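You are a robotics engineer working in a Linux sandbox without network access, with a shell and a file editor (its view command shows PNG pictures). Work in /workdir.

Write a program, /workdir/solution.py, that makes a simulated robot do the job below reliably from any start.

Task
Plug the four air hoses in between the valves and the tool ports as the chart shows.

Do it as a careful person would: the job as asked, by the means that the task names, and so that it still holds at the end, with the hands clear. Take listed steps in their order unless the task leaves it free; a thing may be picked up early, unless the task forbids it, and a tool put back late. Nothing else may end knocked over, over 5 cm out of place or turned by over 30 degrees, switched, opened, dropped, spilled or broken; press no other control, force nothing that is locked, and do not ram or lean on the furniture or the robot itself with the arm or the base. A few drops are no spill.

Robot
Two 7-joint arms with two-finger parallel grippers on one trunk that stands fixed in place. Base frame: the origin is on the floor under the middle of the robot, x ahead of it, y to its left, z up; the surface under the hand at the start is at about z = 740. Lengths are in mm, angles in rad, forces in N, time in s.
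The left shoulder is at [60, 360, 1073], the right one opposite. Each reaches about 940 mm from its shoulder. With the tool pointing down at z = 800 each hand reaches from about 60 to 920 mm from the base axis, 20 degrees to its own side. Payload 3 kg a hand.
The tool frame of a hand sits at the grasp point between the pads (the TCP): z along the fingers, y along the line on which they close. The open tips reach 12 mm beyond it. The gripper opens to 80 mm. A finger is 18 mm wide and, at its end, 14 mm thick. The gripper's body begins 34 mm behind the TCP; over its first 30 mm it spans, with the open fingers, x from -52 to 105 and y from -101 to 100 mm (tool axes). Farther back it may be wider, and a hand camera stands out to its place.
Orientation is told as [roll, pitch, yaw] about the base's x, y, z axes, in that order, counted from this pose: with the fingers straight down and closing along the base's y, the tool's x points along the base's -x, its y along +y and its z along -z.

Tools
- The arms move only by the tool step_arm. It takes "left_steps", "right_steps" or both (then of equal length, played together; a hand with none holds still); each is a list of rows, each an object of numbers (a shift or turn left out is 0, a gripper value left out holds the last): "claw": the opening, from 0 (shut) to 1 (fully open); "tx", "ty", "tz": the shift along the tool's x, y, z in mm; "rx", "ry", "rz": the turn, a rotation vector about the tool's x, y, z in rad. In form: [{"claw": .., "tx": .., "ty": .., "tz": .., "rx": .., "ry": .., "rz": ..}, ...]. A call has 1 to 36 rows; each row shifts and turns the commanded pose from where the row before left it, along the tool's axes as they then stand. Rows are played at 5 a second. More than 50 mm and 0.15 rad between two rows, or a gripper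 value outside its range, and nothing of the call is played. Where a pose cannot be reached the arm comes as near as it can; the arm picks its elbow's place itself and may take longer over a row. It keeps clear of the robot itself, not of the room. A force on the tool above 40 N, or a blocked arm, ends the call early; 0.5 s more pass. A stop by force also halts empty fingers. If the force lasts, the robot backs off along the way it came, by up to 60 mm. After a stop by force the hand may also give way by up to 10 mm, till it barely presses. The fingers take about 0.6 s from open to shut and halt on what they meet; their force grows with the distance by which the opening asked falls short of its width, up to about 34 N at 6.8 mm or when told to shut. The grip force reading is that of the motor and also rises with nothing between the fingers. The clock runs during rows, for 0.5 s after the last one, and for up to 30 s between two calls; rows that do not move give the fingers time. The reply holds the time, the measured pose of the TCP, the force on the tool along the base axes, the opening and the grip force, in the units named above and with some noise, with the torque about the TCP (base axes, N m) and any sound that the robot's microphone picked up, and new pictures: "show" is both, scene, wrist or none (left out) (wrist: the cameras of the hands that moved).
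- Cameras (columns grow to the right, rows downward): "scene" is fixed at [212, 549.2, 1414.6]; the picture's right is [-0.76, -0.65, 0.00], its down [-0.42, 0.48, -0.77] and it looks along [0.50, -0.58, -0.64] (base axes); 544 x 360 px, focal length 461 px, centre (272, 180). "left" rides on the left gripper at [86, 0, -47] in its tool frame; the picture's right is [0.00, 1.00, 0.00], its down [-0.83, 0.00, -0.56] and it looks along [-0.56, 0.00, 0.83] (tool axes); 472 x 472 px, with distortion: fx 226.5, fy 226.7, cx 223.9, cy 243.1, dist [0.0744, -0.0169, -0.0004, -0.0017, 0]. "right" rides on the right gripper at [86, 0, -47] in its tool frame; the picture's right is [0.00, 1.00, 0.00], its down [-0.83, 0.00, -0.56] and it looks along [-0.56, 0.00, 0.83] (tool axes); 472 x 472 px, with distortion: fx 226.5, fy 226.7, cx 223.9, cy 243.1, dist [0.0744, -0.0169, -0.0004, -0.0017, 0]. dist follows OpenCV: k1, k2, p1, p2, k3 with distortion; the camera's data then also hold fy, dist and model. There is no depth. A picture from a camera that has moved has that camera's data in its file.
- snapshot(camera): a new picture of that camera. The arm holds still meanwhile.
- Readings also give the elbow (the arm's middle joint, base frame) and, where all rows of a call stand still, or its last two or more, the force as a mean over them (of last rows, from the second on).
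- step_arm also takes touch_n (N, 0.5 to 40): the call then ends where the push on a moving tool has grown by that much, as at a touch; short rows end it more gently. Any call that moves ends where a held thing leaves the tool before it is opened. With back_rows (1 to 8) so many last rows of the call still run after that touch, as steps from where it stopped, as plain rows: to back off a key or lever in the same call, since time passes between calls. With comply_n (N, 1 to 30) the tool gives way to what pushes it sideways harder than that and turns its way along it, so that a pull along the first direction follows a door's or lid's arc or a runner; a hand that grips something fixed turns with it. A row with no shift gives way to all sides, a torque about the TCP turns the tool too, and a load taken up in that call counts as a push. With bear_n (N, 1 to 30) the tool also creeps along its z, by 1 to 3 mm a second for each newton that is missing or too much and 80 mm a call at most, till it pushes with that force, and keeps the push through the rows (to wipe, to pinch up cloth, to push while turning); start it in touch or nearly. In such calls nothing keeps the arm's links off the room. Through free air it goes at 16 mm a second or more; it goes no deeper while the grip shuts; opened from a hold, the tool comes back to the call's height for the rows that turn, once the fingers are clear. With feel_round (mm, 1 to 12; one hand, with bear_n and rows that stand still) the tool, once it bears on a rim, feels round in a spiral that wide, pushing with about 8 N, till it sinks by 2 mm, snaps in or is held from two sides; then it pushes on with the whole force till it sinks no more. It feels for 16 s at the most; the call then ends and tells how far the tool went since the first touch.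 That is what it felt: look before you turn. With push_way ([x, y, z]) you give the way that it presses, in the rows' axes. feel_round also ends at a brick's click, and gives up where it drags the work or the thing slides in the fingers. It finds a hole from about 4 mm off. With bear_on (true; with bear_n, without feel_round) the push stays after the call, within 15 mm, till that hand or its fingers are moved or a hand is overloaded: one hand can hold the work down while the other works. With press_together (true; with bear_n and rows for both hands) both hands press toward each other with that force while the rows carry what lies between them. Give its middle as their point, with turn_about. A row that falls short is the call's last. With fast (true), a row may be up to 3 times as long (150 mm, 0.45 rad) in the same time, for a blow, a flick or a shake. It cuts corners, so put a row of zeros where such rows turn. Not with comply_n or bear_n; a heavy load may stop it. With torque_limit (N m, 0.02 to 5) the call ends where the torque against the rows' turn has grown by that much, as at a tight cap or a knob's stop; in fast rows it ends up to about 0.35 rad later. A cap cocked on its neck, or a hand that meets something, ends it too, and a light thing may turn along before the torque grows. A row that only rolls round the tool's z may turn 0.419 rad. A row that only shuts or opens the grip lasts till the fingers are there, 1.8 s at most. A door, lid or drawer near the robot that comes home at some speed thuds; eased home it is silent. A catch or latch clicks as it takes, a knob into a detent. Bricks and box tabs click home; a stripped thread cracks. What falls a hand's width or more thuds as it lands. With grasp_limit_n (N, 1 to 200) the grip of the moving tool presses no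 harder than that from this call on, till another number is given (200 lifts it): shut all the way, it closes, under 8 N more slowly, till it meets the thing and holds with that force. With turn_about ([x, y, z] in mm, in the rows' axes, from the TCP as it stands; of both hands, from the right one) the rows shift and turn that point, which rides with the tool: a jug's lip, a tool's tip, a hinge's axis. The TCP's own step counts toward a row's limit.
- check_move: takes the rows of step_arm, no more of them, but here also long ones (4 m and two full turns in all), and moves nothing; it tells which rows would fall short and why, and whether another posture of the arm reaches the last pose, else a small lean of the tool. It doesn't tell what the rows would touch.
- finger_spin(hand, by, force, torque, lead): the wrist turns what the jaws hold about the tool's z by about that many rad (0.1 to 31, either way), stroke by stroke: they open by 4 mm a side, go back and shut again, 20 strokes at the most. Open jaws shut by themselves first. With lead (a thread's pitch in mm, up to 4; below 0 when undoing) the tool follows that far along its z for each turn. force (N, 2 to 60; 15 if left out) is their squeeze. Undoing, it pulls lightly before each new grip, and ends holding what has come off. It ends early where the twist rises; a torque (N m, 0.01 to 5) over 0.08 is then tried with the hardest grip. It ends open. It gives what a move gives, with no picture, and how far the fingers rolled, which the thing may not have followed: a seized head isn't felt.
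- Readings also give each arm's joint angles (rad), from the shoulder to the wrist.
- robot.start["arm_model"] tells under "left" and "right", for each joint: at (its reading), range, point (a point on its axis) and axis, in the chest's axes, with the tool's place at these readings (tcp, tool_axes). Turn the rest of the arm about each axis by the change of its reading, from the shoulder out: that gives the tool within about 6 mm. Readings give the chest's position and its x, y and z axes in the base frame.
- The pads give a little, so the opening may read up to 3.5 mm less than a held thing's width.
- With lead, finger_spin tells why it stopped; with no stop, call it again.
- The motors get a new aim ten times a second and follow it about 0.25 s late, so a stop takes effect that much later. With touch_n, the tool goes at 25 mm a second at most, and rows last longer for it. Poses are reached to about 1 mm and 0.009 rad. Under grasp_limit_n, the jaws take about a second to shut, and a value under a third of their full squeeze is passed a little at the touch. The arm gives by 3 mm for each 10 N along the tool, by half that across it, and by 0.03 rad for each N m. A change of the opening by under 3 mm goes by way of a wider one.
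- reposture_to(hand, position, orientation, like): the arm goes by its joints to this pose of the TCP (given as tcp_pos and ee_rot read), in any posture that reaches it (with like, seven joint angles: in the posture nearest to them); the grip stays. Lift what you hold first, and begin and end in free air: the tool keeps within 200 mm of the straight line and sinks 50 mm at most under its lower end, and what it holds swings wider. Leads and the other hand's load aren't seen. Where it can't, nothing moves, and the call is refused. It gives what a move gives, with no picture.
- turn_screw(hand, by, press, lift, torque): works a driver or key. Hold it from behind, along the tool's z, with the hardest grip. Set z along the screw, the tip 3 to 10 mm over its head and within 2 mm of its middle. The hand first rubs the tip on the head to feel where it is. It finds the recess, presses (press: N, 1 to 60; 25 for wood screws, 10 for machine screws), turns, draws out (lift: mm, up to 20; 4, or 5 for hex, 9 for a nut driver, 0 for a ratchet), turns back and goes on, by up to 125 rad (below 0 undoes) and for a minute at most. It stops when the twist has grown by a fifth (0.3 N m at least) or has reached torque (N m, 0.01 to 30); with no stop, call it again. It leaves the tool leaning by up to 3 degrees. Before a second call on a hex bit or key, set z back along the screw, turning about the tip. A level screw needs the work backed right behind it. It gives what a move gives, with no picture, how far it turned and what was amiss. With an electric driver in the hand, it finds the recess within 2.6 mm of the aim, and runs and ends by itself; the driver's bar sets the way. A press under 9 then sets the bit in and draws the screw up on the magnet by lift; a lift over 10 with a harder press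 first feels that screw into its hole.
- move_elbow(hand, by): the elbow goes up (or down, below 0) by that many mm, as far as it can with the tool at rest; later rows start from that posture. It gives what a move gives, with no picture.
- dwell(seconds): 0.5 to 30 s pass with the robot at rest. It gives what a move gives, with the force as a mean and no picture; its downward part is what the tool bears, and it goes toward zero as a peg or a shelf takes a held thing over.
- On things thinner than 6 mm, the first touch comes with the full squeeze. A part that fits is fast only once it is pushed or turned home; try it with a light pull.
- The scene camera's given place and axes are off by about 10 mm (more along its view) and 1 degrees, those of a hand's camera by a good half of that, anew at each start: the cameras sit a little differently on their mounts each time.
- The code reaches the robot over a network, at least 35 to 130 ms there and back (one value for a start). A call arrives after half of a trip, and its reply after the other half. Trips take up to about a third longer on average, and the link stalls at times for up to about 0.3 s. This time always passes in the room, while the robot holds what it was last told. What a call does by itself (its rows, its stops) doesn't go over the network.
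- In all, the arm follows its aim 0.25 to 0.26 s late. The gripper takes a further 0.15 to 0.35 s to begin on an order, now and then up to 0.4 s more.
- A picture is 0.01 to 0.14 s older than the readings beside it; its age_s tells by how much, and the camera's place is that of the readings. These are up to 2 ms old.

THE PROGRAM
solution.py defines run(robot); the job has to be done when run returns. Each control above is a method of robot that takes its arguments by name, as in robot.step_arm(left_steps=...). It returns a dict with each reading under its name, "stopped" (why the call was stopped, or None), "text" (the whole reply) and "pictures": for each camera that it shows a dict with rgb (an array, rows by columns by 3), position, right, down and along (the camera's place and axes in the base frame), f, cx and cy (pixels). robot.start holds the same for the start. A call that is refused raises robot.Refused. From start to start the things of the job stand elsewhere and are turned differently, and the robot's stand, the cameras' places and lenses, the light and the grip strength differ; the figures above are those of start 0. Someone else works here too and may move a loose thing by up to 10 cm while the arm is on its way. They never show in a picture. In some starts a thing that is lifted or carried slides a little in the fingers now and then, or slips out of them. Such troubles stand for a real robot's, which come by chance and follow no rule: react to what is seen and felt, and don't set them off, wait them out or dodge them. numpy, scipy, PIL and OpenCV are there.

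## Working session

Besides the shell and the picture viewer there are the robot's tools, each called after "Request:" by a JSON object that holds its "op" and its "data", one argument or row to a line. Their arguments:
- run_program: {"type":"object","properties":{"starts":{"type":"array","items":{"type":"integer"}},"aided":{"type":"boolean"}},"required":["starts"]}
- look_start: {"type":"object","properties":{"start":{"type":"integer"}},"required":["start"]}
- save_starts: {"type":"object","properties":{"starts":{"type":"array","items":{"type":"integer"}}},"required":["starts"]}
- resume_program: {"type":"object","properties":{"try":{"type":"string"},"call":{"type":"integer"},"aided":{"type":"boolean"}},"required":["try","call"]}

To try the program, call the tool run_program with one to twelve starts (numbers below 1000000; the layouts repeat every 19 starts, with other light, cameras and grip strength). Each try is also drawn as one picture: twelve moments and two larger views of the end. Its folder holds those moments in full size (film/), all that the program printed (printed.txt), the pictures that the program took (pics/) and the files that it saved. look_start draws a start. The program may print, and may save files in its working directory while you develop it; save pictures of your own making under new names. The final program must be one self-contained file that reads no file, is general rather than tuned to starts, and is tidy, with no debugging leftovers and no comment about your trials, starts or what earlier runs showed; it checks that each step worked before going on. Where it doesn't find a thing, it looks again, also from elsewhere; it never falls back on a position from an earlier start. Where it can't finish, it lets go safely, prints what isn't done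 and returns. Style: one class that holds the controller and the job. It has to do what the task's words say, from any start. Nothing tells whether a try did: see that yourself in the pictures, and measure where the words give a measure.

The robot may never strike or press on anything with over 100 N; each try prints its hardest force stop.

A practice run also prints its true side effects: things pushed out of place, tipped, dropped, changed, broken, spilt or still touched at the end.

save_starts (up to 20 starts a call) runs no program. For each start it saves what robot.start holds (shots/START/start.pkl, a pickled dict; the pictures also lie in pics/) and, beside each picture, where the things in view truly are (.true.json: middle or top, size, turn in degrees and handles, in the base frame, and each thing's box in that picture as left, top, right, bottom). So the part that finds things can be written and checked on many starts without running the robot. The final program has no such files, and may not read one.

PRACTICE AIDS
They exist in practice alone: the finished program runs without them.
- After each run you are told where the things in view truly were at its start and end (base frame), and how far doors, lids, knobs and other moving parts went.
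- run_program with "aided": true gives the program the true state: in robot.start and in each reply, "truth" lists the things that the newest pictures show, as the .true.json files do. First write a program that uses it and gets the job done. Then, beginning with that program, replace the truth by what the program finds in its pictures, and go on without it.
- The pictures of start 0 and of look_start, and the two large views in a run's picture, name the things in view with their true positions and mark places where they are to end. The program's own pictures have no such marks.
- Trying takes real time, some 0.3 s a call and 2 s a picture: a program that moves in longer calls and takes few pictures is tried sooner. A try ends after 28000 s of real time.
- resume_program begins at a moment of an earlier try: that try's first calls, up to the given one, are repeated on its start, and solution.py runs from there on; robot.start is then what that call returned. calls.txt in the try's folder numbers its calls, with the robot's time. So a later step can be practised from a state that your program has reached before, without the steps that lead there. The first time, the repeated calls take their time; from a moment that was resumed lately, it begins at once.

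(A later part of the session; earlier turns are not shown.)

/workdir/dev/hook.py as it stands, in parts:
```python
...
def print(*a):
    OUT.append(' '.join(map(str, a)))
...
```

View /workdir/runs/051_start210/film.png

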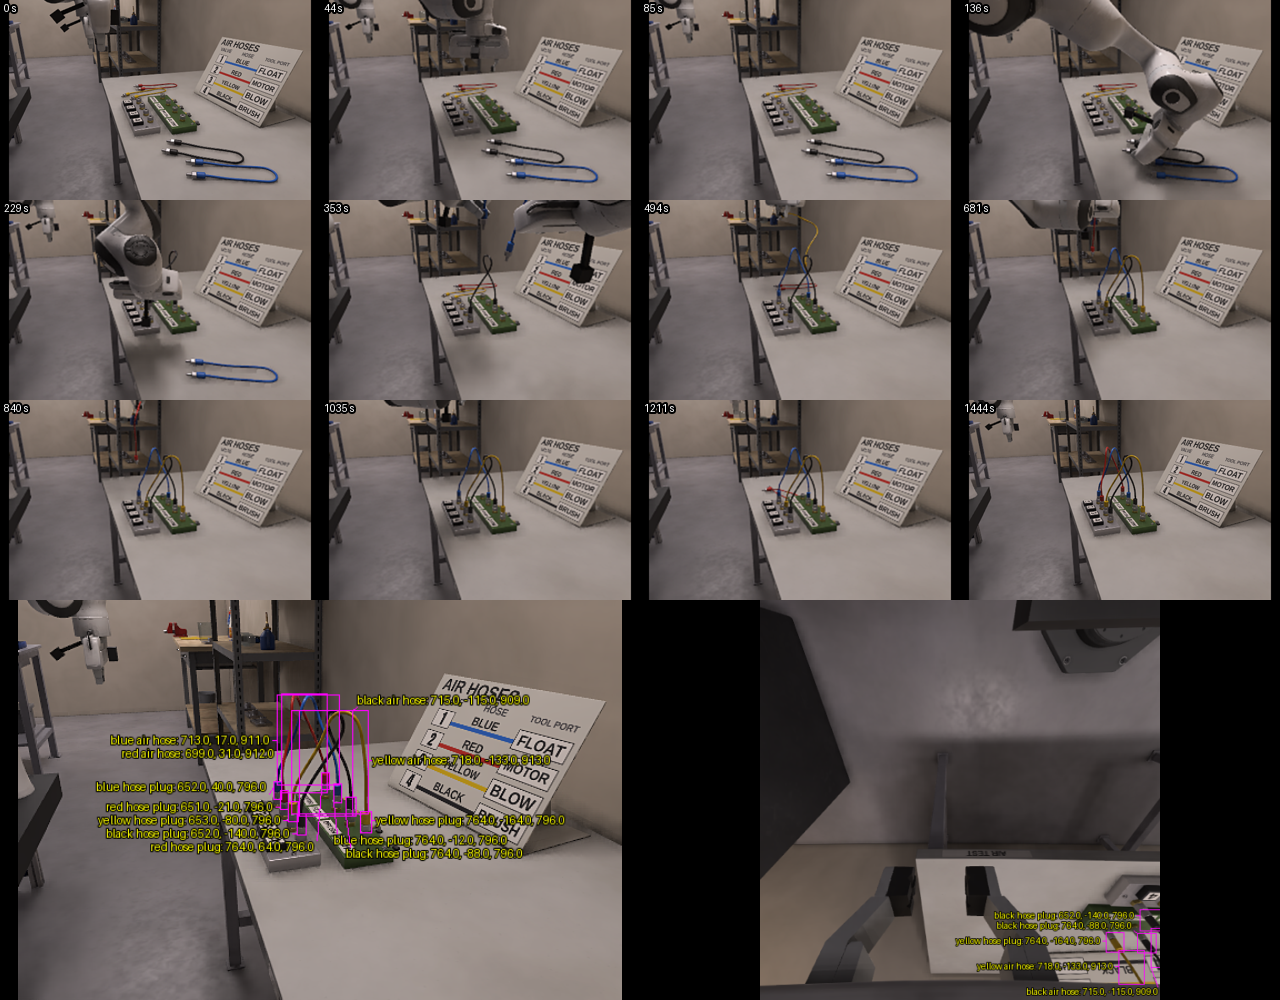

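```bash
cd /workdir && python - <<'EOF'
import glob
from PIL import Image
f=sorted(glob.glob('runs/051_start210/pics/*.png'))
print(len(f), f[:3], f[-4:])
ims=[Image.open(x).convert('RGB').resize((640,640),Image.LANCZOS) for x in f[-4:]]
o=Image.new('RGB',(1280,1280))
for i,m in enumerate(ims): o.paste(m,(640*(i%2),640*(i//2)))
o.save('tmp/end210.png')
EOF
```

```text
146 ['runs/051_start210/pics/000_left.png', 'runs/051_start210/pics/000_right.png', 'runs/051_start210/pics/000_scene.png'] ['runs/051_start210/pics/990_left.png', 'runs/051_start210/pics/993_left.png', 'runs/051_start210/pics/996_left.png', 'runs/051_start210/pics/999_left.png']
```

Request:
{"op": "run_program", "data": {
  "starts": [212,213,214,215,216,217,218,219,220,221,222,223],
  "aided": false
}}

```text
start 212: the program ran to its end; ended at 855 s after 591 calls; force stops 0; side effects: none; picture: runs/052_start212/film.png
truly, at the start (base frame, mm): blue air hose middle [738.0, -401.0, 749.0]; blue hose plug middle [621.0, -421.0, 749.0], turned 92.0 degrees; blue hose plug middle [630.0, -450.0, 750.0], turned 123.0 degrees; red air hose middle [847.0, 216.0, 744.0]; red hose plug middle [764.0, 308.0, 748.0], turned -125.0 degrees; red hose plug middle [732.0, 262.0, 748.0], turned -125.0 degrees; yellow air hose middle [739.0, 247.0, 751.0]; yellow hose plug middle [621.0, 266.0, 748.0], turned -91.0 degrees; yellow hose plug middle [620.0, 209.0, 748.0], turned -91.0 degrees; black air hose middle [773.0, -340.0, 746.0]; black hose plug middle [695.0, -244.0, 748.0], turned -128.0 degrees; black hose plug middle [664.0, -282.0, 749.0], turned -131.0 degrees
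truly, at the end (base frame, mm): blue air hose middle [709.0, -14.0, 907.0]; blue hose plug middle [764.0, -12.0, 796.0], turned -119.0 degrees; blue hose plug middle [652.0, 39.0, 796.0], turned -129.0 degrees; red air hose middle [709.0, 22.0, 914.0]; red hose plug middle [764.0, 64.0, 796.0], turned -114.0 degrees; red hose plug middle [652.0, -20.0, 796.0], turned 173.0 degrees; yellow air hose middle [706.0, -117.0, 912.0]; yellow hose plug middle [652.0, -80.0, 796.0], turned -94.0 degrees; yellow hose plug middle [764.0, -164.0, 796.0], turned -84.0 degrees; black air hose middle [717.0, -114.0, 911.0]; black hose plug middle [764.0, -88.0, 796.0], turned -91.0 degrees; black hose plug middle [652.0, -140.0, 796.0], turned -27.0 degrees
All four hoses are plugged in.

start 213: the program ran to its end; ended at 821 s after 568 calls; force stops 0; side effects: none; picture: runs/052_start213/film.png
truly, at the start (base frame, mm): blue air hose middle [716.0, -236.0, 762.0]; blue hose plug middle [597.0, -261.0, 748.0], turned -63.0 degrees; blue hose plug middle [622.0, -311.0, 748.0], turned -63.0 degrees; red air hose middle [703.0, 208.0, 744.0]; red hose plug middle [581.0, 233.0, 748.0], turned -89.0 degrees; red hose plug middle [583.0, 177.0, 748.0], turned -88.0 degrees; yellow air hose middle [785.0, 143.0, 746.0]; yellow hose plug middle [683.0, 208.0, 748.0], turned -115.0 degrees; yellow hose plug middle [659.0, 157.0, 748.0], turned -115.0 degrees; black air hose middle [829.0, -295.0, 744.0]; black hose plug middle [708.0, -268.0, 748.0], turned -89.0 degrees; black hose plug middle [708.0, -324.0, 748.0], turned -89.0 degrees
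truly, at the end (base frame, mm): blue air hose middle [705.0, 6.0, 914.0]; blue hose plug middle [652.0, 40.0, 796.0], turned -52.0 degrees; blue hose plug middle [764.0, -12.0, 796.0], turned -20.0 degrees; red air hose middle [713.0, 8.0, 913.0]; red hose plug middle [764.0, 63.0, 796.0], turned -177.0 degrees; red hose plug middle [652.0, -20.0, 796.0], turned -144.0 degrees; yellow air hose middle [703.0, -136.0, 913.0]; yellow hose plug middle [763.0, -164.0, 796.0], turned 101.0 degrees; yellow hose plug middle [652.0, -80.0, 796.0], turned 125.0 degrees; black air hose middle [713.0, -117.0, 913.0]; black hose plug middle [652.0, -140.0, 796.0], turned -14.0 degrees; black hose plug middle [764.0, -88.0, 796.0], turned -67.0 degrees
Trouble: the other end of the yellow hose could not be taken
All four hoses are plugged in.

start 214: the program ran to its end; ended at 786 s after 535 calls; force stops 0; side effects: none; picture: runs/052_start214/film.png
truly, at the start (base frame, mm): blue air hose middle [728.0, -342.0, 744.0]; blue hose plug middle [600.0, -331.0, 748.0], turned -63.0 degrees; blue hose plug middle [626.0, -381.0, 748.0], turned -63.0 degrees; red air hose middle [856.0, 361.0, 744.0]; red hose plug middle [734.0, 341.0, 748.0], turned -67.0 degrees; red hose plug middle [755.0, 289.0, 748.0], turned -67.0 degrees; yellow air hose middle [713.0, 179.0, 744.0]; yellow hose plug middle [599.0, 228.0, 748.0], turned -100.0 degrees; yellow hose plug middle [589.0, 173.0, 748.0], turned -100.0 degrees; black air hose middle [833.0, -297.0, 744.0]; black hose plug middle [718.0, -251.0, 748.0], turned -99.0 degrees; black hose plug middle [709.0, -306.0, 748.0], turned -99.0 degrees
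truly, at the end (base frame, mm): blue air hose middle [733.0, 14.0, 910.0]; blue hose plug middle [652.0, 40.0, 796.0], turned -50.0 degrees; blue hose plug middle [764.0, -12.0, 796.0], turned -19.0 degrees; red air hose middle [707.0, 24.0, 914.0]; red hose plug middle [764.0, 64.0, 796.0], turned -105.0 degrees; red hose plug middle [652.0, -20.0, 796.0], turned 172.0 degrees; yellow air hose middle [710.0, -125.0, 914.0]; yellow hose plug middle [653.0, -80.0, 797.0], turned -92.0 degrees; yellow hose plug middle [764.0, -164.0, 796.0], turned -69.0 degrees; black air hose middle [718.0, -123.0, 912.0]; black hose plug middle [652.0, -140.0, 797.0], turned -10.0 degrees; black hose plug middle [764.0, -88.0, 796.0], turned -75.0 degrees
All four hoses are plugged in.

start 215: the program ran to its end; ended at 723 s after 466 calls; force stops 0; side effects: none; picture: runs/052_start215/film.png
truly, at the start (base frame, mm): blue air hose middle [736.0, -418.0, 744.0]; blue hose plug middle [612.0, -406.0, 748.0], turned -83.0 degrees; blue hose plug middle [619.0, -462.0, 748.0], turned -83.0 degrees; red air hose middle [724.0, 324.0, 744.0]; red hose plug middle [602.0, 351.0, 748.0], turned -90.0 degrees; red hose plug middle [603.0, 295.0, 748.0], turned -90.0 degrees; yellow air hose middle [722.0, 172.0, 744.0]; yellow hose plug middle [597.0, 170.0, 748.0], turned -76.0 degrees; yellow hose plug middle [611.0, 116.0, 748.0], turned -76.0 degrees; black air hose middle [717.0, -248.0, 744.0]; black hose plug middle [590.0, -248.0, 748.0], turned -69.0 degrees; black hose plug middle [610.0, -301.0, 748.0], turned -69.0 degrees
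truly, at the end (base frame, mm): blue air hose middle [706.0, 19.0, 914.0]; blue hose plug middle [652.0, 40.0, 796.0], turned -60.0 degrees; blue hose plug middle [764.0, -12.0, 796.0], turned -23.0 degrees; red air hose middle [708.0, 15.0, 914.0]; red hose plug middle [764.0, 63.0, 796.0], turned -169.0 degrees; red hose plug middle [652.0, -20.0, 796.0], turned 177.0 degrees; yellow air hose middle [714.0, -121.0, 913.0]; yellow hose plug middle [653.0, -80.0, 796.0], turned -97.0 degrees; yellow hose plug middle [764.0, -164.0, 796.0], turned -86.0 degrees; black air hose middle [723.0, -116.0, 913.0]; black hose plug middle [652.0, -140.0, 796.0], turned -10.0 degrees; black hose plug middle [764.0, -88.0, 796.0], turned -19.0 degrees
All four hoses are plugged in.

start 216: the program ran to its end; ended at 808 s after 540 calls; force stops 0; side effects: none; picture: runs/052_start216/film.png
truly, at the start (base frame, mm): blue air hose middle [708.0, -400.0, 744.0]; blue hose plug middle [584.0, -390.0, 748.0], turned -82.0 degrees; blue hose plug middle [592.0, -445.0, 748.0], turned -82.0 degrees; red air hose middle [750.0, 367.0, 744.0]; red hose plug middle [635.0, 319.0, 748.0], turned -54.0 degrees; red hose plug middle [668.0, 274.0, 748.0], turned -54.0 degrees; yellow air hose middle [758.0, 136.0, 744.0]; yellow hose plug middle [663.0, 187.0, 748.0], turned -127.0 degrees; yellow hose plug middle [629.0, 142.0, 748.0], turned -126.0 degrees; black air hose middle [728.0, -294.0, 744.0]; black hose plug middle [607.0, -266.0, 748.0], turned -90.0 degrees; black hose plug middle [607.0, -322.0, 748.0], turned -90.0 degrees
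truly, at the end (base frame, mm): blue air hose middle [711.0, 22.0, 915.0]; blue hose plug middle [652.0, 40.0, 796.0], turned -70.0 degrees; blue hose plug middle [764.0, -12.0, 796.0], turned -23.0 degrees; red air hose middle [713.0, 10.0, 913.0]; red hose plug middle [764.0, 63.0, 796.0], turned -179.0 degrees; red hose plug middle [652.0, -20.0, 796.0], turned -176.0 degrees; yellow air hose middle [723.0, -86.0, 902.0]; yellow hose plug middle [653.0, -80.0, 796.0], turned -55.0 degrees; yellow hose plug middle [764.0, -165.0, 796.0], turned -87.0 degrees; black air hose middle [708.0, -116.0, 915.0]; black hose plug middle [652.0, -140.0, 797.0], turned -9.0 degrees; black hose plug middle [763.0, -89.0, 796.0], turned -36.0 degrees
Trouble: the black plug slipped in the right hand
All four hoses are plugged in.

start 217: the program ran to its end; ended at 772 s after 536 calls; force stops 0; side effects: none; picture: runs/052_start217/film.png
truly, at the start (base frame, mm): blue air hose middle [732.0, -381.0, 744.0]; blue hose plug middle [608.0, -385.0, 748.0], turned -75.0 degrees; blue hose plug middle [622.0, -439.0, 748.0], turned -75.0 degrees; red air hose middle [807.0, 257.0, 744.0]; red hose plug middle [704.0, 327.0, 748.0], turned -111.0 degrees; red hose plug middle [684.0, 275.0, 748.0], turned -111.0 degrees; yellow air hose middle [718.0, 199.0, 744.0]; yellow hose plug middle [597.0, 226.0, 748.0], turned -89.0 degrees; yellow hose plug middle [598.0, 170.0, 748.0], turned -89.0 degrees; black air hose middle [827.0, -289.0, 744.0]; black hose plug middle [710.0, -248.0, 748.0], turned -96.0 degrees; black hose plug middle [704.0, -304.0, 748.0], turned -96.0 degrees
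truly, at the end (base frame, mm): blue air hose middle [711.0, 12.0, 914.0]; blue hose plug middle [652.0, 40.0, 796.0], turned -60.0 degrees; blue hose plug middle [764.0, -12.0, 796.0], turned -24.0 degrees; red air hose middle [709.0, 15.0, 914.0]; red hose plug middle [764.0, 64.0, 796.0], turned -109.0 degrees; red hose plug middle [653.0, -20.0, 796.0], turned -168.0 degrees; yellow air hose middle [711.0, -126.0, 913.0]; yellow hose plug middle [653.0, -80.0, 797.0], turned -101.0 degrees; yellow hose plug middle [764.0, -164.0, 796.0], turned -87.0 degrees; black air hose middle [718.0, -125.0, 911.0]; black hose plug middle [652.0, -140.0, 796.0], turned -14.0 degrees; black hose plug middle [764.0, -88.0, 796.0], turned -67.0 degrees
All four hoses are plugged in.

start 218: the program ran to its end; ended at 767 s after 538 calls; force stops 0; side effects: none; picture: runs/052_start218/film.png
truly, at the start (base frame, mm): blue air hose middle [710.0, -335.0, 744.0]; blue hose plug middle [626.0, -238.0, 748.0], turned -110.0 degrees; blue hose plug middle [607.0, -290.0, 748.0], turned -110.0 degrees; red air hose middle [845.0, 304.0, 744.0]; red hose plug middle [721.0, 311.0, 748.0], turned -81.0 degrees; red hose plug middle [730.0, 256.0, 748.0], turned -80.0 degrees; yellow air hose middle [738.0, 152.0, 744.0]; yellow hose plug middle [633.0, 212.0, 748.0], turned -112.0 degrees; yellow hose plug middle [612.0, 160.0, 748.0], turned -112.0 degrees; black air hose middle [852.0, -259.0, 744.0]; black hose plug middle [727.0, -264.0, 748.0], turned -75.0 degrees; black hose plug middle [742.0, -318.0, 748.0], turned -75.0 degrees
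truly, at the end (base frame, mm): blue air hose middle [729.0, 13.0, 910.0]; blue hose plug middle [652.0, 40.0, 796.0], turned -48.0 degrees; blue hose plug middle [764.0, -12.0, 796.0], turned -20.0 degrees; red air hose middle [709.0, 22.0, 914.0]; red hose plug middle [764.0, 64.0, 796.0], turned -113.0 degrees; red hose plug middle [652.0, -20.0, 796.0], turned 175.0 degrees; yellow air hose middle [707.0, -119.0, 913.0]; yellow hose plug middle [653.0, -80.0, 796.0], turned -95.0 degrees; yellow hose plug middle [764.0, -164.0, 796.0], turned -74.0 degrees; black air hose middle [716.0, -119.0, 913.0]; black hose plug middle [652.0, -140.0, 796.0], turned -11.0 degrees; black hose plug middle [764.0, -88.0, 796.0], turned -65.0 degrees
All four hoses are plugged in.

start 219: the program ran to its end; ended at 816 s after 597 calls; force stops 0; side effects: none; picture: runs/052_start219/film.png
truly, at the start (base frame, mm): blue air hose middle [711.0, -424.0, 744.0]; blue hose plug middle [590.0, -395.0, 748.0], turned -91.0 degrees; blue hose plug middle [589.0, -450.0, 748.0], turned -90.0 degrees; red air hose middle [750.0, 258.0, 744.0]; red hose plug middle [632.0, 287.0, 748.0], turned -97.0 degrees; red hose plug middle [626.0, 231.0, 748.0], turned -96.0 degrees; yellow air hose middle [815.0, 199.0, 744.0]; yellow hose plug middle [693.0, 220.0, 748.0], turned -87.0 degrees; yellow hose plug middle [696.0, 164.0, 748.0], turned -87.0 degrees; black air hose middle [764.0, -347.0, 744.0]; black hose plug middle [673.0, -263.0, 748.0], turned -121.0 degrees; black hose plug middle [648.0, -306.0, 748.0], turned -123.0 degrees
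truly, at the end (base frame, mm): blue air hose middle [713.0, 22.0, 915.0]; blue hose plug middle [652.0, 40.0, 796.0], turned -65.0 degrees; blue hose plug middle [764.0, -12.0, 796.0], turned -21.0 degrees; red air hose middle [719.0, 14.0, 913.0]; red hose plug middle [764.0, 63.0, 796.0], turned -174.0 degrees; red hose plug middle [652.0, -20.0, 796.0], turned -164.0 degrees; yellow air hose middle [702.0, -129.0, 913.0]; yellow hose plug middle [653.0, -80.0, 796.0], turned -43.0 degrees; yellow hose plug middle [763.0, -164.0, 796.0], turned -127.0 degrees; black air hose middle [713.0, -111.0, 914.0]; black hose plug middle [652.0, -140.0, 796.0], turned -17.0 degrees; black hose plug middle [764.0, -88.0, 796.0], turned -21.0 degrees
Trouble: the red plug slipped in the left hand
Trouble: the yellow plug slipped in the right hand
All four hoses are plugged in.

start 220: the program ran to its end; ended at 757 s after 517 calls; force stops 0; side effects: none; picture: runs/052_start220/film.png
truly, at the start (base frame, mm): blue air hose middle [858.0, -337.0, 744.0]; blue hose plug middle [735.0, -360.0, 748.0], turned -66.0 degrees; blue hose plug middle [758.0, -411.0, 748.0], turned -66.0 degrees; red air hose middle [751.0, 288.0, 744.0]; red hose plug middle [654.0, 365.0, 748.0], turned -115.0 degrees; red hose plug middle [630.0, 315.0, 748.0], turned -116.0 degrees; yellow air hose middle [759.0, 213.0, 747.0]; yellow hose plug middle [644.0, 173.0, 748.0], turned -59.0 degrees; yellow hose plug middle [660.0, 139.0, 748.0], turned -65.0 degrees; black air hose middle [712.0, -391.0, 751.0]; black hose plug middle [624.0, -306.0, 749.0], turned -120.0 degrees; black hose plug middle [594.0, -355.0, 749.0], turned -121.0 degrees
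truly, at the end (base frame, mm): blue air hose middle [712.0, 20.0, 909.0]; blue hose plug middle [764.0, -12.0, 796.0], turned -66.0 degrees; blue hose plug middle [652.0, 40.0, 796.0], turned -120.0 degrees; red air hose middle [709.0, 19.0, 914.0]; red hose plug middle [764.0, 64.0, 796.0], turned -169.0 degrees; red hose plug middle [652.0, -20.0, 796.0], turned 174.0 degrees; yellow air hose middle [714.0, -122.0, 913.0]; yellow hose plug middle [653.0, -80.0, 796.0], turned -97.0 degrees; yellow hose plug middle [764.0, -164.0, 796.0], turned -81.0 degrees; black air hose middle [716.0, -115.0, 904.0]; black hose plug middle [764.0, -88.0, 796.0], turned -50.0 degrees; black hose plug middle [652.0, -140.0, 796.0], turned -10.0 degrees
All four hoses are plugged in.

start 221: the program ran to its end; ended at 758 s after 524 calls; force stops 0; side effects: none; picture: runs/052_start221/film.png
truly, at the start (base frame, mm): blue air hose middle [728.0, -290.0, 749.0]; blue hose plug middle [608.0, -257.0, 748.0], turned -87.0 degrees; blue hose plug middle [610.0, -313.0, 748.0], turned -87.0 degrees; red air hose middle [761.0, 403.0, 744.0]; red hose plug middle [647.0, 353.0, 748.0], turned -53.0 degrees; red hose plug middle [680.0, 308.0, 748.0], turned -53.0 degrees; yellow air hose middle [728.0, 153.0, 744.0]; yellow hose plug middle [630.0, 218.0, 748.0], turned -121.0 degrees; yellow hose plug middle [602.0, 170.0, 748.0], turned -120.0 degrees; black air hose middle [835.0, -316.0, 744.0]; black hose plug middle [723.0, -262.0, 748.0], turned -103.0 degrees; black hose plug middle [711.0, -317.0, 748.0], turned -103.0 degrees
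truly, at the end (base frame, mm): blue air hose middle [702.0, 23.0, 901.0]; blue hose plug middle [763.0, -12.0, 796.0], turned -19.0 degrees; blue hose plug middle [653.0, 40.0, 796.0], turned 29.0 degrees; red air hose middle [710.0, 16.0, 914.0]; red hose plug middle [764.0, 63.0, 796.0], turned -161.0 degrees; red hose plug middle [652.0, -20.0, 796.0], turned 177.0 degrees; yellow air hose middle [721.0, -99.0, 909.0]; yellow hose plug middle [653.0, -80.0, 796.0], turned -93.0 degrees; yellow hose plug middle [764.0, -164.0, 796.0], turned -72.0 degrees; black air hose middle [710.0, -124.0, 912.0]; black hose plug middle [652.0, -140.0, 796.0], turned -12.0 degrees; black hose plug middle [764.0, -88.0, 796.0], turned -75.0 degrees
All four hoses are plugged in.

start 222: the program ran to its end; ended at 815 s after 629 calls; force stops 0; side effects: none; picture: runs/052_start222/film.png
truly, at the start (base frame, mm): blue air hose middle [721.0, -326.0, 746.0]; blue hose plug middle [621.0, -247.0, 748.0], turned -106.0 degrees; blue hose plug middle [606.0, -301.0, 748.0], turned -106.0 degrees; red air hose middle [831.0, 225.0, 746.0]; red hose plug middle [747.0, 314.0, 748.0], turned -124.0 degrees; red hose plug middle [724.0, 284.0, 749.0], turned -130.0 degrees; yellow air hose middle [768.0, 214.0, 744.0]; yellow hose plug middle [647.0, 242.0, 748.0], turned -90.0 degrees; yellow hose plug middle [647.0, 186.0, 748.0], turned -90.0 degrees; black air hose middle [837.0, -302.0, 744.0]; black hose plug middle [714.0, -280.0, 748.0], turned -87.0 degrees; black hose plug middle [717.0, -336.0, 748.0], turned -87.0 degrees
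truly, at the end (base frame, mm): blue air hose middle [722.0, 10.0, 913.0]; blue hose plug middle [652.0, 40.0, 796.0], turned -54.0 degrees; blue hose plug middle [764.0, -12.0, 796.0], turned -19.0 degrees; red air hose middle [711.0, 20.0, 912.0]; red hose plug middle [764.0, 64.0, 796.0], turned -89.0 degrees; red hose plug middle [652.0, -20.0, 796.0], turned -119.0 degrees; yellow air hose middle [710.0, -126.0, 913.0]; yellow hose plug middle [652.0, -80.0, 796.0], turned -101.0 degrees; yellow hose plug middle [764.0, -164.0, 796.0], turned -84.0 degrees; black air hose middle [719.0, -124.0, 911.0]; black hose plug middle [652.0, -140.0, 796.0], turned -10.0 degrees; black hose plug middle [764.0, -88.0, 796.0], turned -61.0 degrees
All four hoses are plugged in.

start 223: the program ran to its end; ended at 798 s after 555 calls; force stops 0; side effects: none; picture: runs/052_start223/film.png
truly, at the start (base frame, mm): blue air hose middle [733.0, -431.0, 744.0]; blue hose plug middle [616.0, -388.0, 748.0], turned -97.0 degrees; blue hose plug middle [609.0, -444.0, 748.0], turned -97.0 degrees; red air hose middle [712.0, 233.0, 744.0]; red hose plug middle [619.0, 315.0, 748.0], turned -119.0 degrees; red hose plug middle [592.0, 266.0, 748.0], turned -119.0 degrees; yellow air hose middle [759.0, 138.0, 744.0]; yellow hose plug middle [649.0, 178.0, 748.0], turned -108.0 degrees; yellow hose plug middle [631.0, 125.0, 748.0], turned -108.0 degrees; black air hose middle [776.0, -248.0, 744.0]; black hose plug middle [651.0, -253.0, 748.0], turned -73.0 degrees; black hose plug middle [667.0, -307.0, 748.0], turned -73.0 degrees
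truly, at the end (base frame, mm): blue air hose middle [711.0, 21.0, 915.0]; blue hose plug middle [652.0, 40.0, 796.0], turned -64.0 degrees; blue hose plug middle [764.0, -12.0, 796.0], turned -16.0 degrees; red air hose middle [714.0, 12.0, 913.0]; red hose plug middle [764.0, 63.0, 796.0], turned 180.0 degrees; red hose plug middle [652.0, -20.0, 796.0], turned -174.0 degrees; yellow air hose middle [726.0, -94.0, 906.0]; yellow hose plug middle [653.0, -80.0, 796.0], turned -67.0 degrees; yellow hose plug middle [764.0, -165.0, 796.0], turned -99.0 degrees; black air hose middle [713.0, -120.0, 913.0]; black hose plug middle [652.0, -140.0, 796.0], turned -13.0 degrees; black hose plug middle [764.0, -88.0, 796.0], turned -70.0 degrees
All four hoses are plugged in.
```

```bash
cd /workdir && cmp solution.py tmp/solution_051.py && cmp solution.py runs/052_start223/solution.py && echo same
for d in runs/051_* runs/052_*; do n=$(grep -c slipped $d/printed.txt); o=$(grep Trouble $d/printed.txt | grep -vc slipped); echo "$d slips=$n other=$o last: $(tail -1 $d/printed.txt)"; done
head -c 900 runs/051_start210/calls.txt; echo; grep -il "thud" runs/05[12]_*/calls.txt
python - <<'EOF'
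import glob,os
from PIL import Image
f=sorted(glob.glob('runs/052_start223/pics/*.png'),key=lambda x:int(os.path.basename(x).split('_')[0]))
print(f[-4:])
o=Image.new('RGB',(1400,1400))
for i,x in enumerate(f[-4:]):
    m=Image.open(x).convert('RGB').crop((70,90,390,410)).resize((700,700),Image.LANCZOS)
    o.paste(m,(700*(i%2),700*(i//2)))
o.save('tmp/end223.png')
EOF
cat dev/o.sh; ls dev
```

```text
same
runs/051_start200 slips=2 other=0 last: All four hoses are plugged in.
runs/051_start201 slips=0 other=0 last: All four hoses are plugged in.
runs/051_start202 slips=0 other=0 last: All four hoses are plugged in.
runs/051_start203 slips=0 other=0 last: All four hoses are plugged in.
runs/051_start204 slips=0 other=0 last: All four hoses are plugged in.
runs/051_start205 slips=0 other=0 last: All four hoses are plugged in.
runs/051_start206 slips=0 other=0 last: All four hoses are plugged in.
runs/051_start207 slips=3 other=0 last: All four hoses are plugged in.
runs/051_start208 slips=0 other=0 last: All four hoses are plugged in.
runs/051_start209 slips=0 other=0 last: All four hoses are plugged in.
runs/051_start210 slips=3 other=4 last: All four hoses are plugged in.
runs/051_start211 slips=0 other=0 last: All four hoses are plugged in.
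runs/052_start212 slips=0 other=0 last: All four hoses are plugged in.
runs/052_start213 slips=0 other=1 last: All four hoses are plugged in.
runs/052_start214 slips=0 other=0 last: All four hoses are plugged in.
runs/052_start215 slips=0 other=0 last: All four hoses are plugged in.
runs/052_start216 slips=1 other=0 last: All four hoses are plugged in.
runs/052_start217 slips=0 other=0 last: All four hoses are plugged in.
runs/052_start218 slips=0 other=0 last: All four hoses are plugged in.
runs/052_start219 slips=2 other=0 last: All four hoses are plugged in.
runs/052_start220 slips=0 other=0 last: All four hoses are plugged in.
runs/052_start221 slips=0 other=0 last: All four hoses are plugged in.
runs/052_start222 slips=0 other=0 last: All four hoses are plugged in.
runs/052_start223 slips=0 other=0 last: All four hoses are plugged in.
1 0.2 s check_move
2 0.4 s check_move
3 3.8 s step_arm
4 4.7 s reposture_to
5 4.8 s check_move
6 5.0 s check_move
7 7.8 s step_arm
8 8.8 s step_arm
9 8.9 s snapshot
10 9.1 s check_move
11 9.2 s check_move
12 11.5 s step_arm
13 12.5 s step_arm
14 12.7 s snapshot
15 12.8 s check_move
16 13.0 s check_move
17 16.9 s step_arm
18 17.9 s step_arm
19 18.0 s snapshot
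20 18.2 s check_move
21 18.3 s check_move
22 21.4 s step_arm
23 22.4 s step_arm
24 22.6 s snapshot
25 22.7 s check_move
26 22.9 s check_move
27 27.5 s step_arm
28 28.6 s reposture_to
29 28.7 s check_move
30 28.9 s check_move
31 33.5 s step_arm
32 34.6 s step_arm
33 34.7 s snapshot
34 34.9 s check_move
35 35.0 s check_move
36 37.3 s step_arm
37 38.3 s step_arm
38 38.4 s snapshot
39 38.6 s check_move
40 38.8 s check_move
41 42.6 s step_arm
42 43.6 s step_arm
43 43.8 s snapshot
44 43.9 s check_move
45 44.1 s check_move
46 47.2 s step_ar
['runs/052_start223/pics/583_left.png', 'runs/052_start223/pics/588_left.png', 'runs/052_start223/pics/597_right.png', 'runs/052_start223/pics/602_right.png']
#!/bin/bash
# o.sh RUN FROM TO : digest of out.txt between robot times
awk -v a=${2:-0} -v b=${3:-99999} '{ if (match($0,/^\[[0-9]+\]/)) t=substr($0,2,RLENGTH-2)+0; if (t>=a && t<=b) print }' /workdir/runs/$1/out.txt | grep -vE "${4:-zzzz}" | sed 's/prior mid \[[^]]*\] [0-9]* //; s/; the commanded.*//; s/it sank and bears again.*/sank/; s/the force on the tool changed by as much as was asked/touch/; s/\.0\b//g; s/  */ /g' | cut -c1-170
base.py
e1.py
e2.py
e3.py
e4.py
e5.py
e6.py
e7.py
e8.py
e9.py
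hook.py
ik.py
lint.py
lv.py
mk.sh
mont.py
o.sh
off.py
rs.sh
vis0.py
x1.py
x2.py
x3.py
x4.py
x5.py
x6.py
x7.py
```

View /workdir/tmp/end223.png

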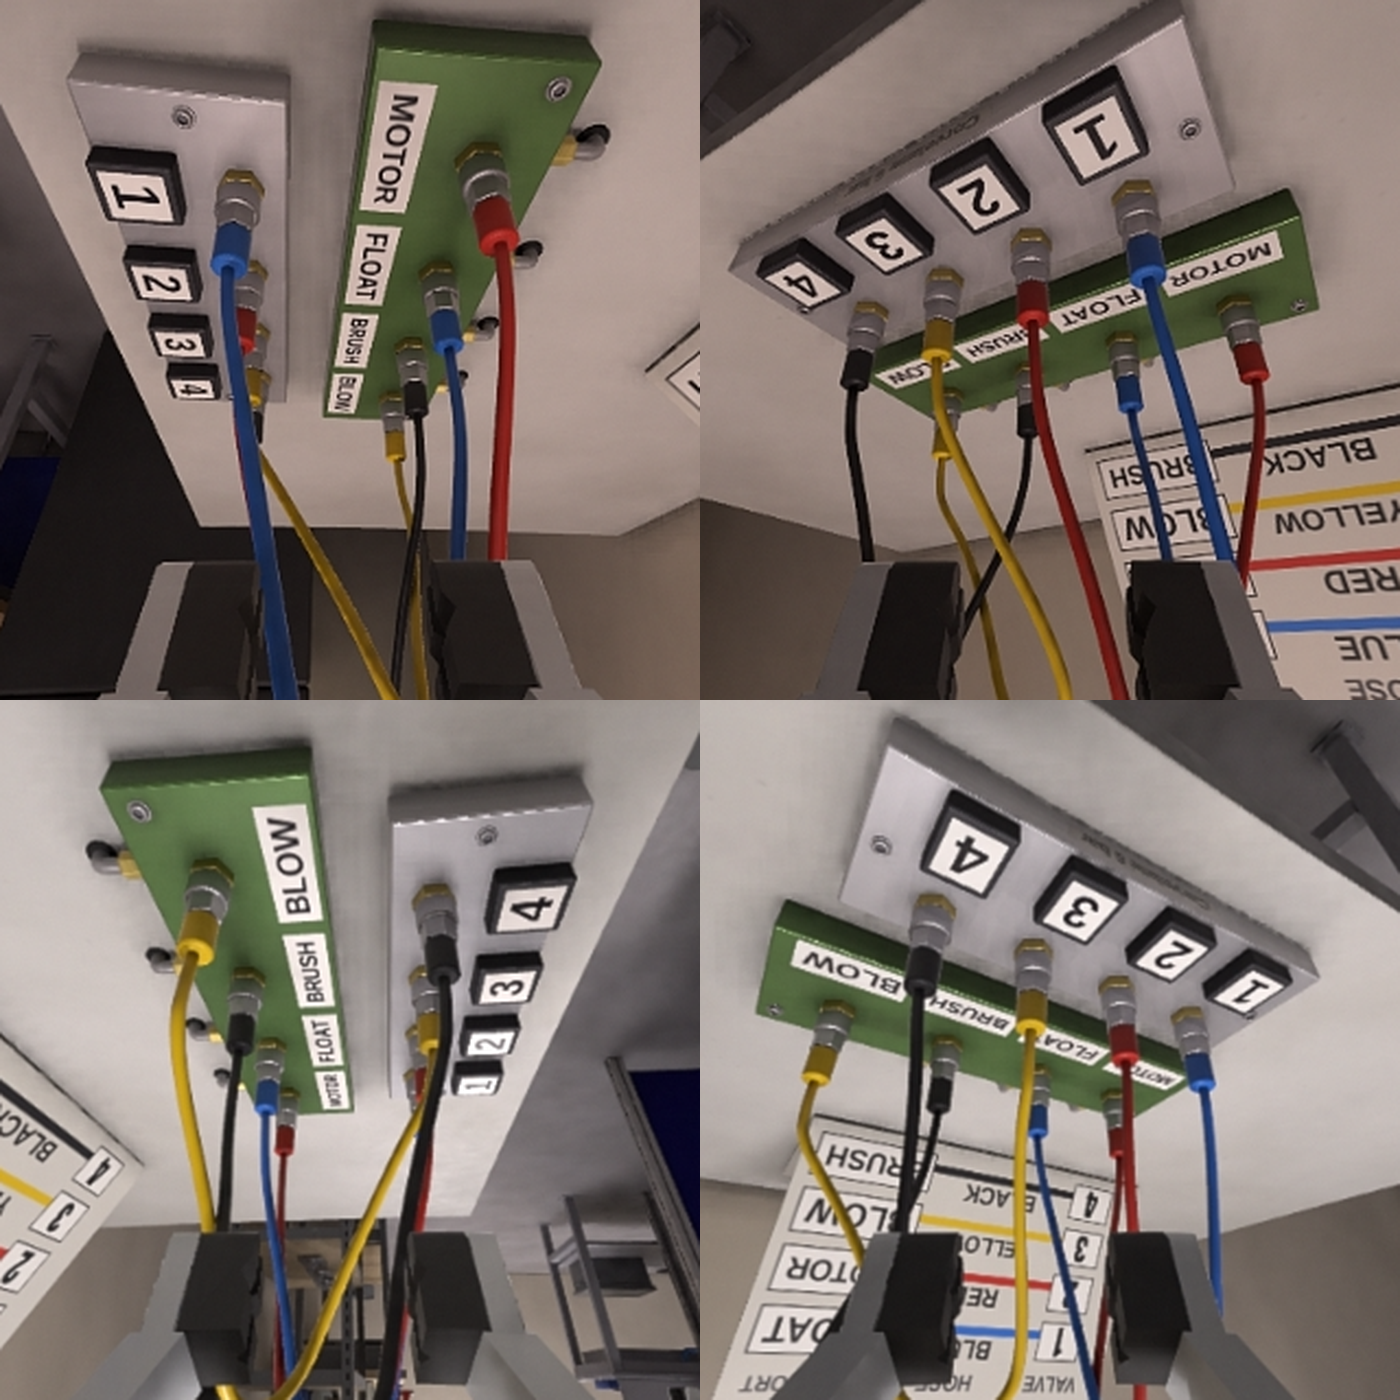

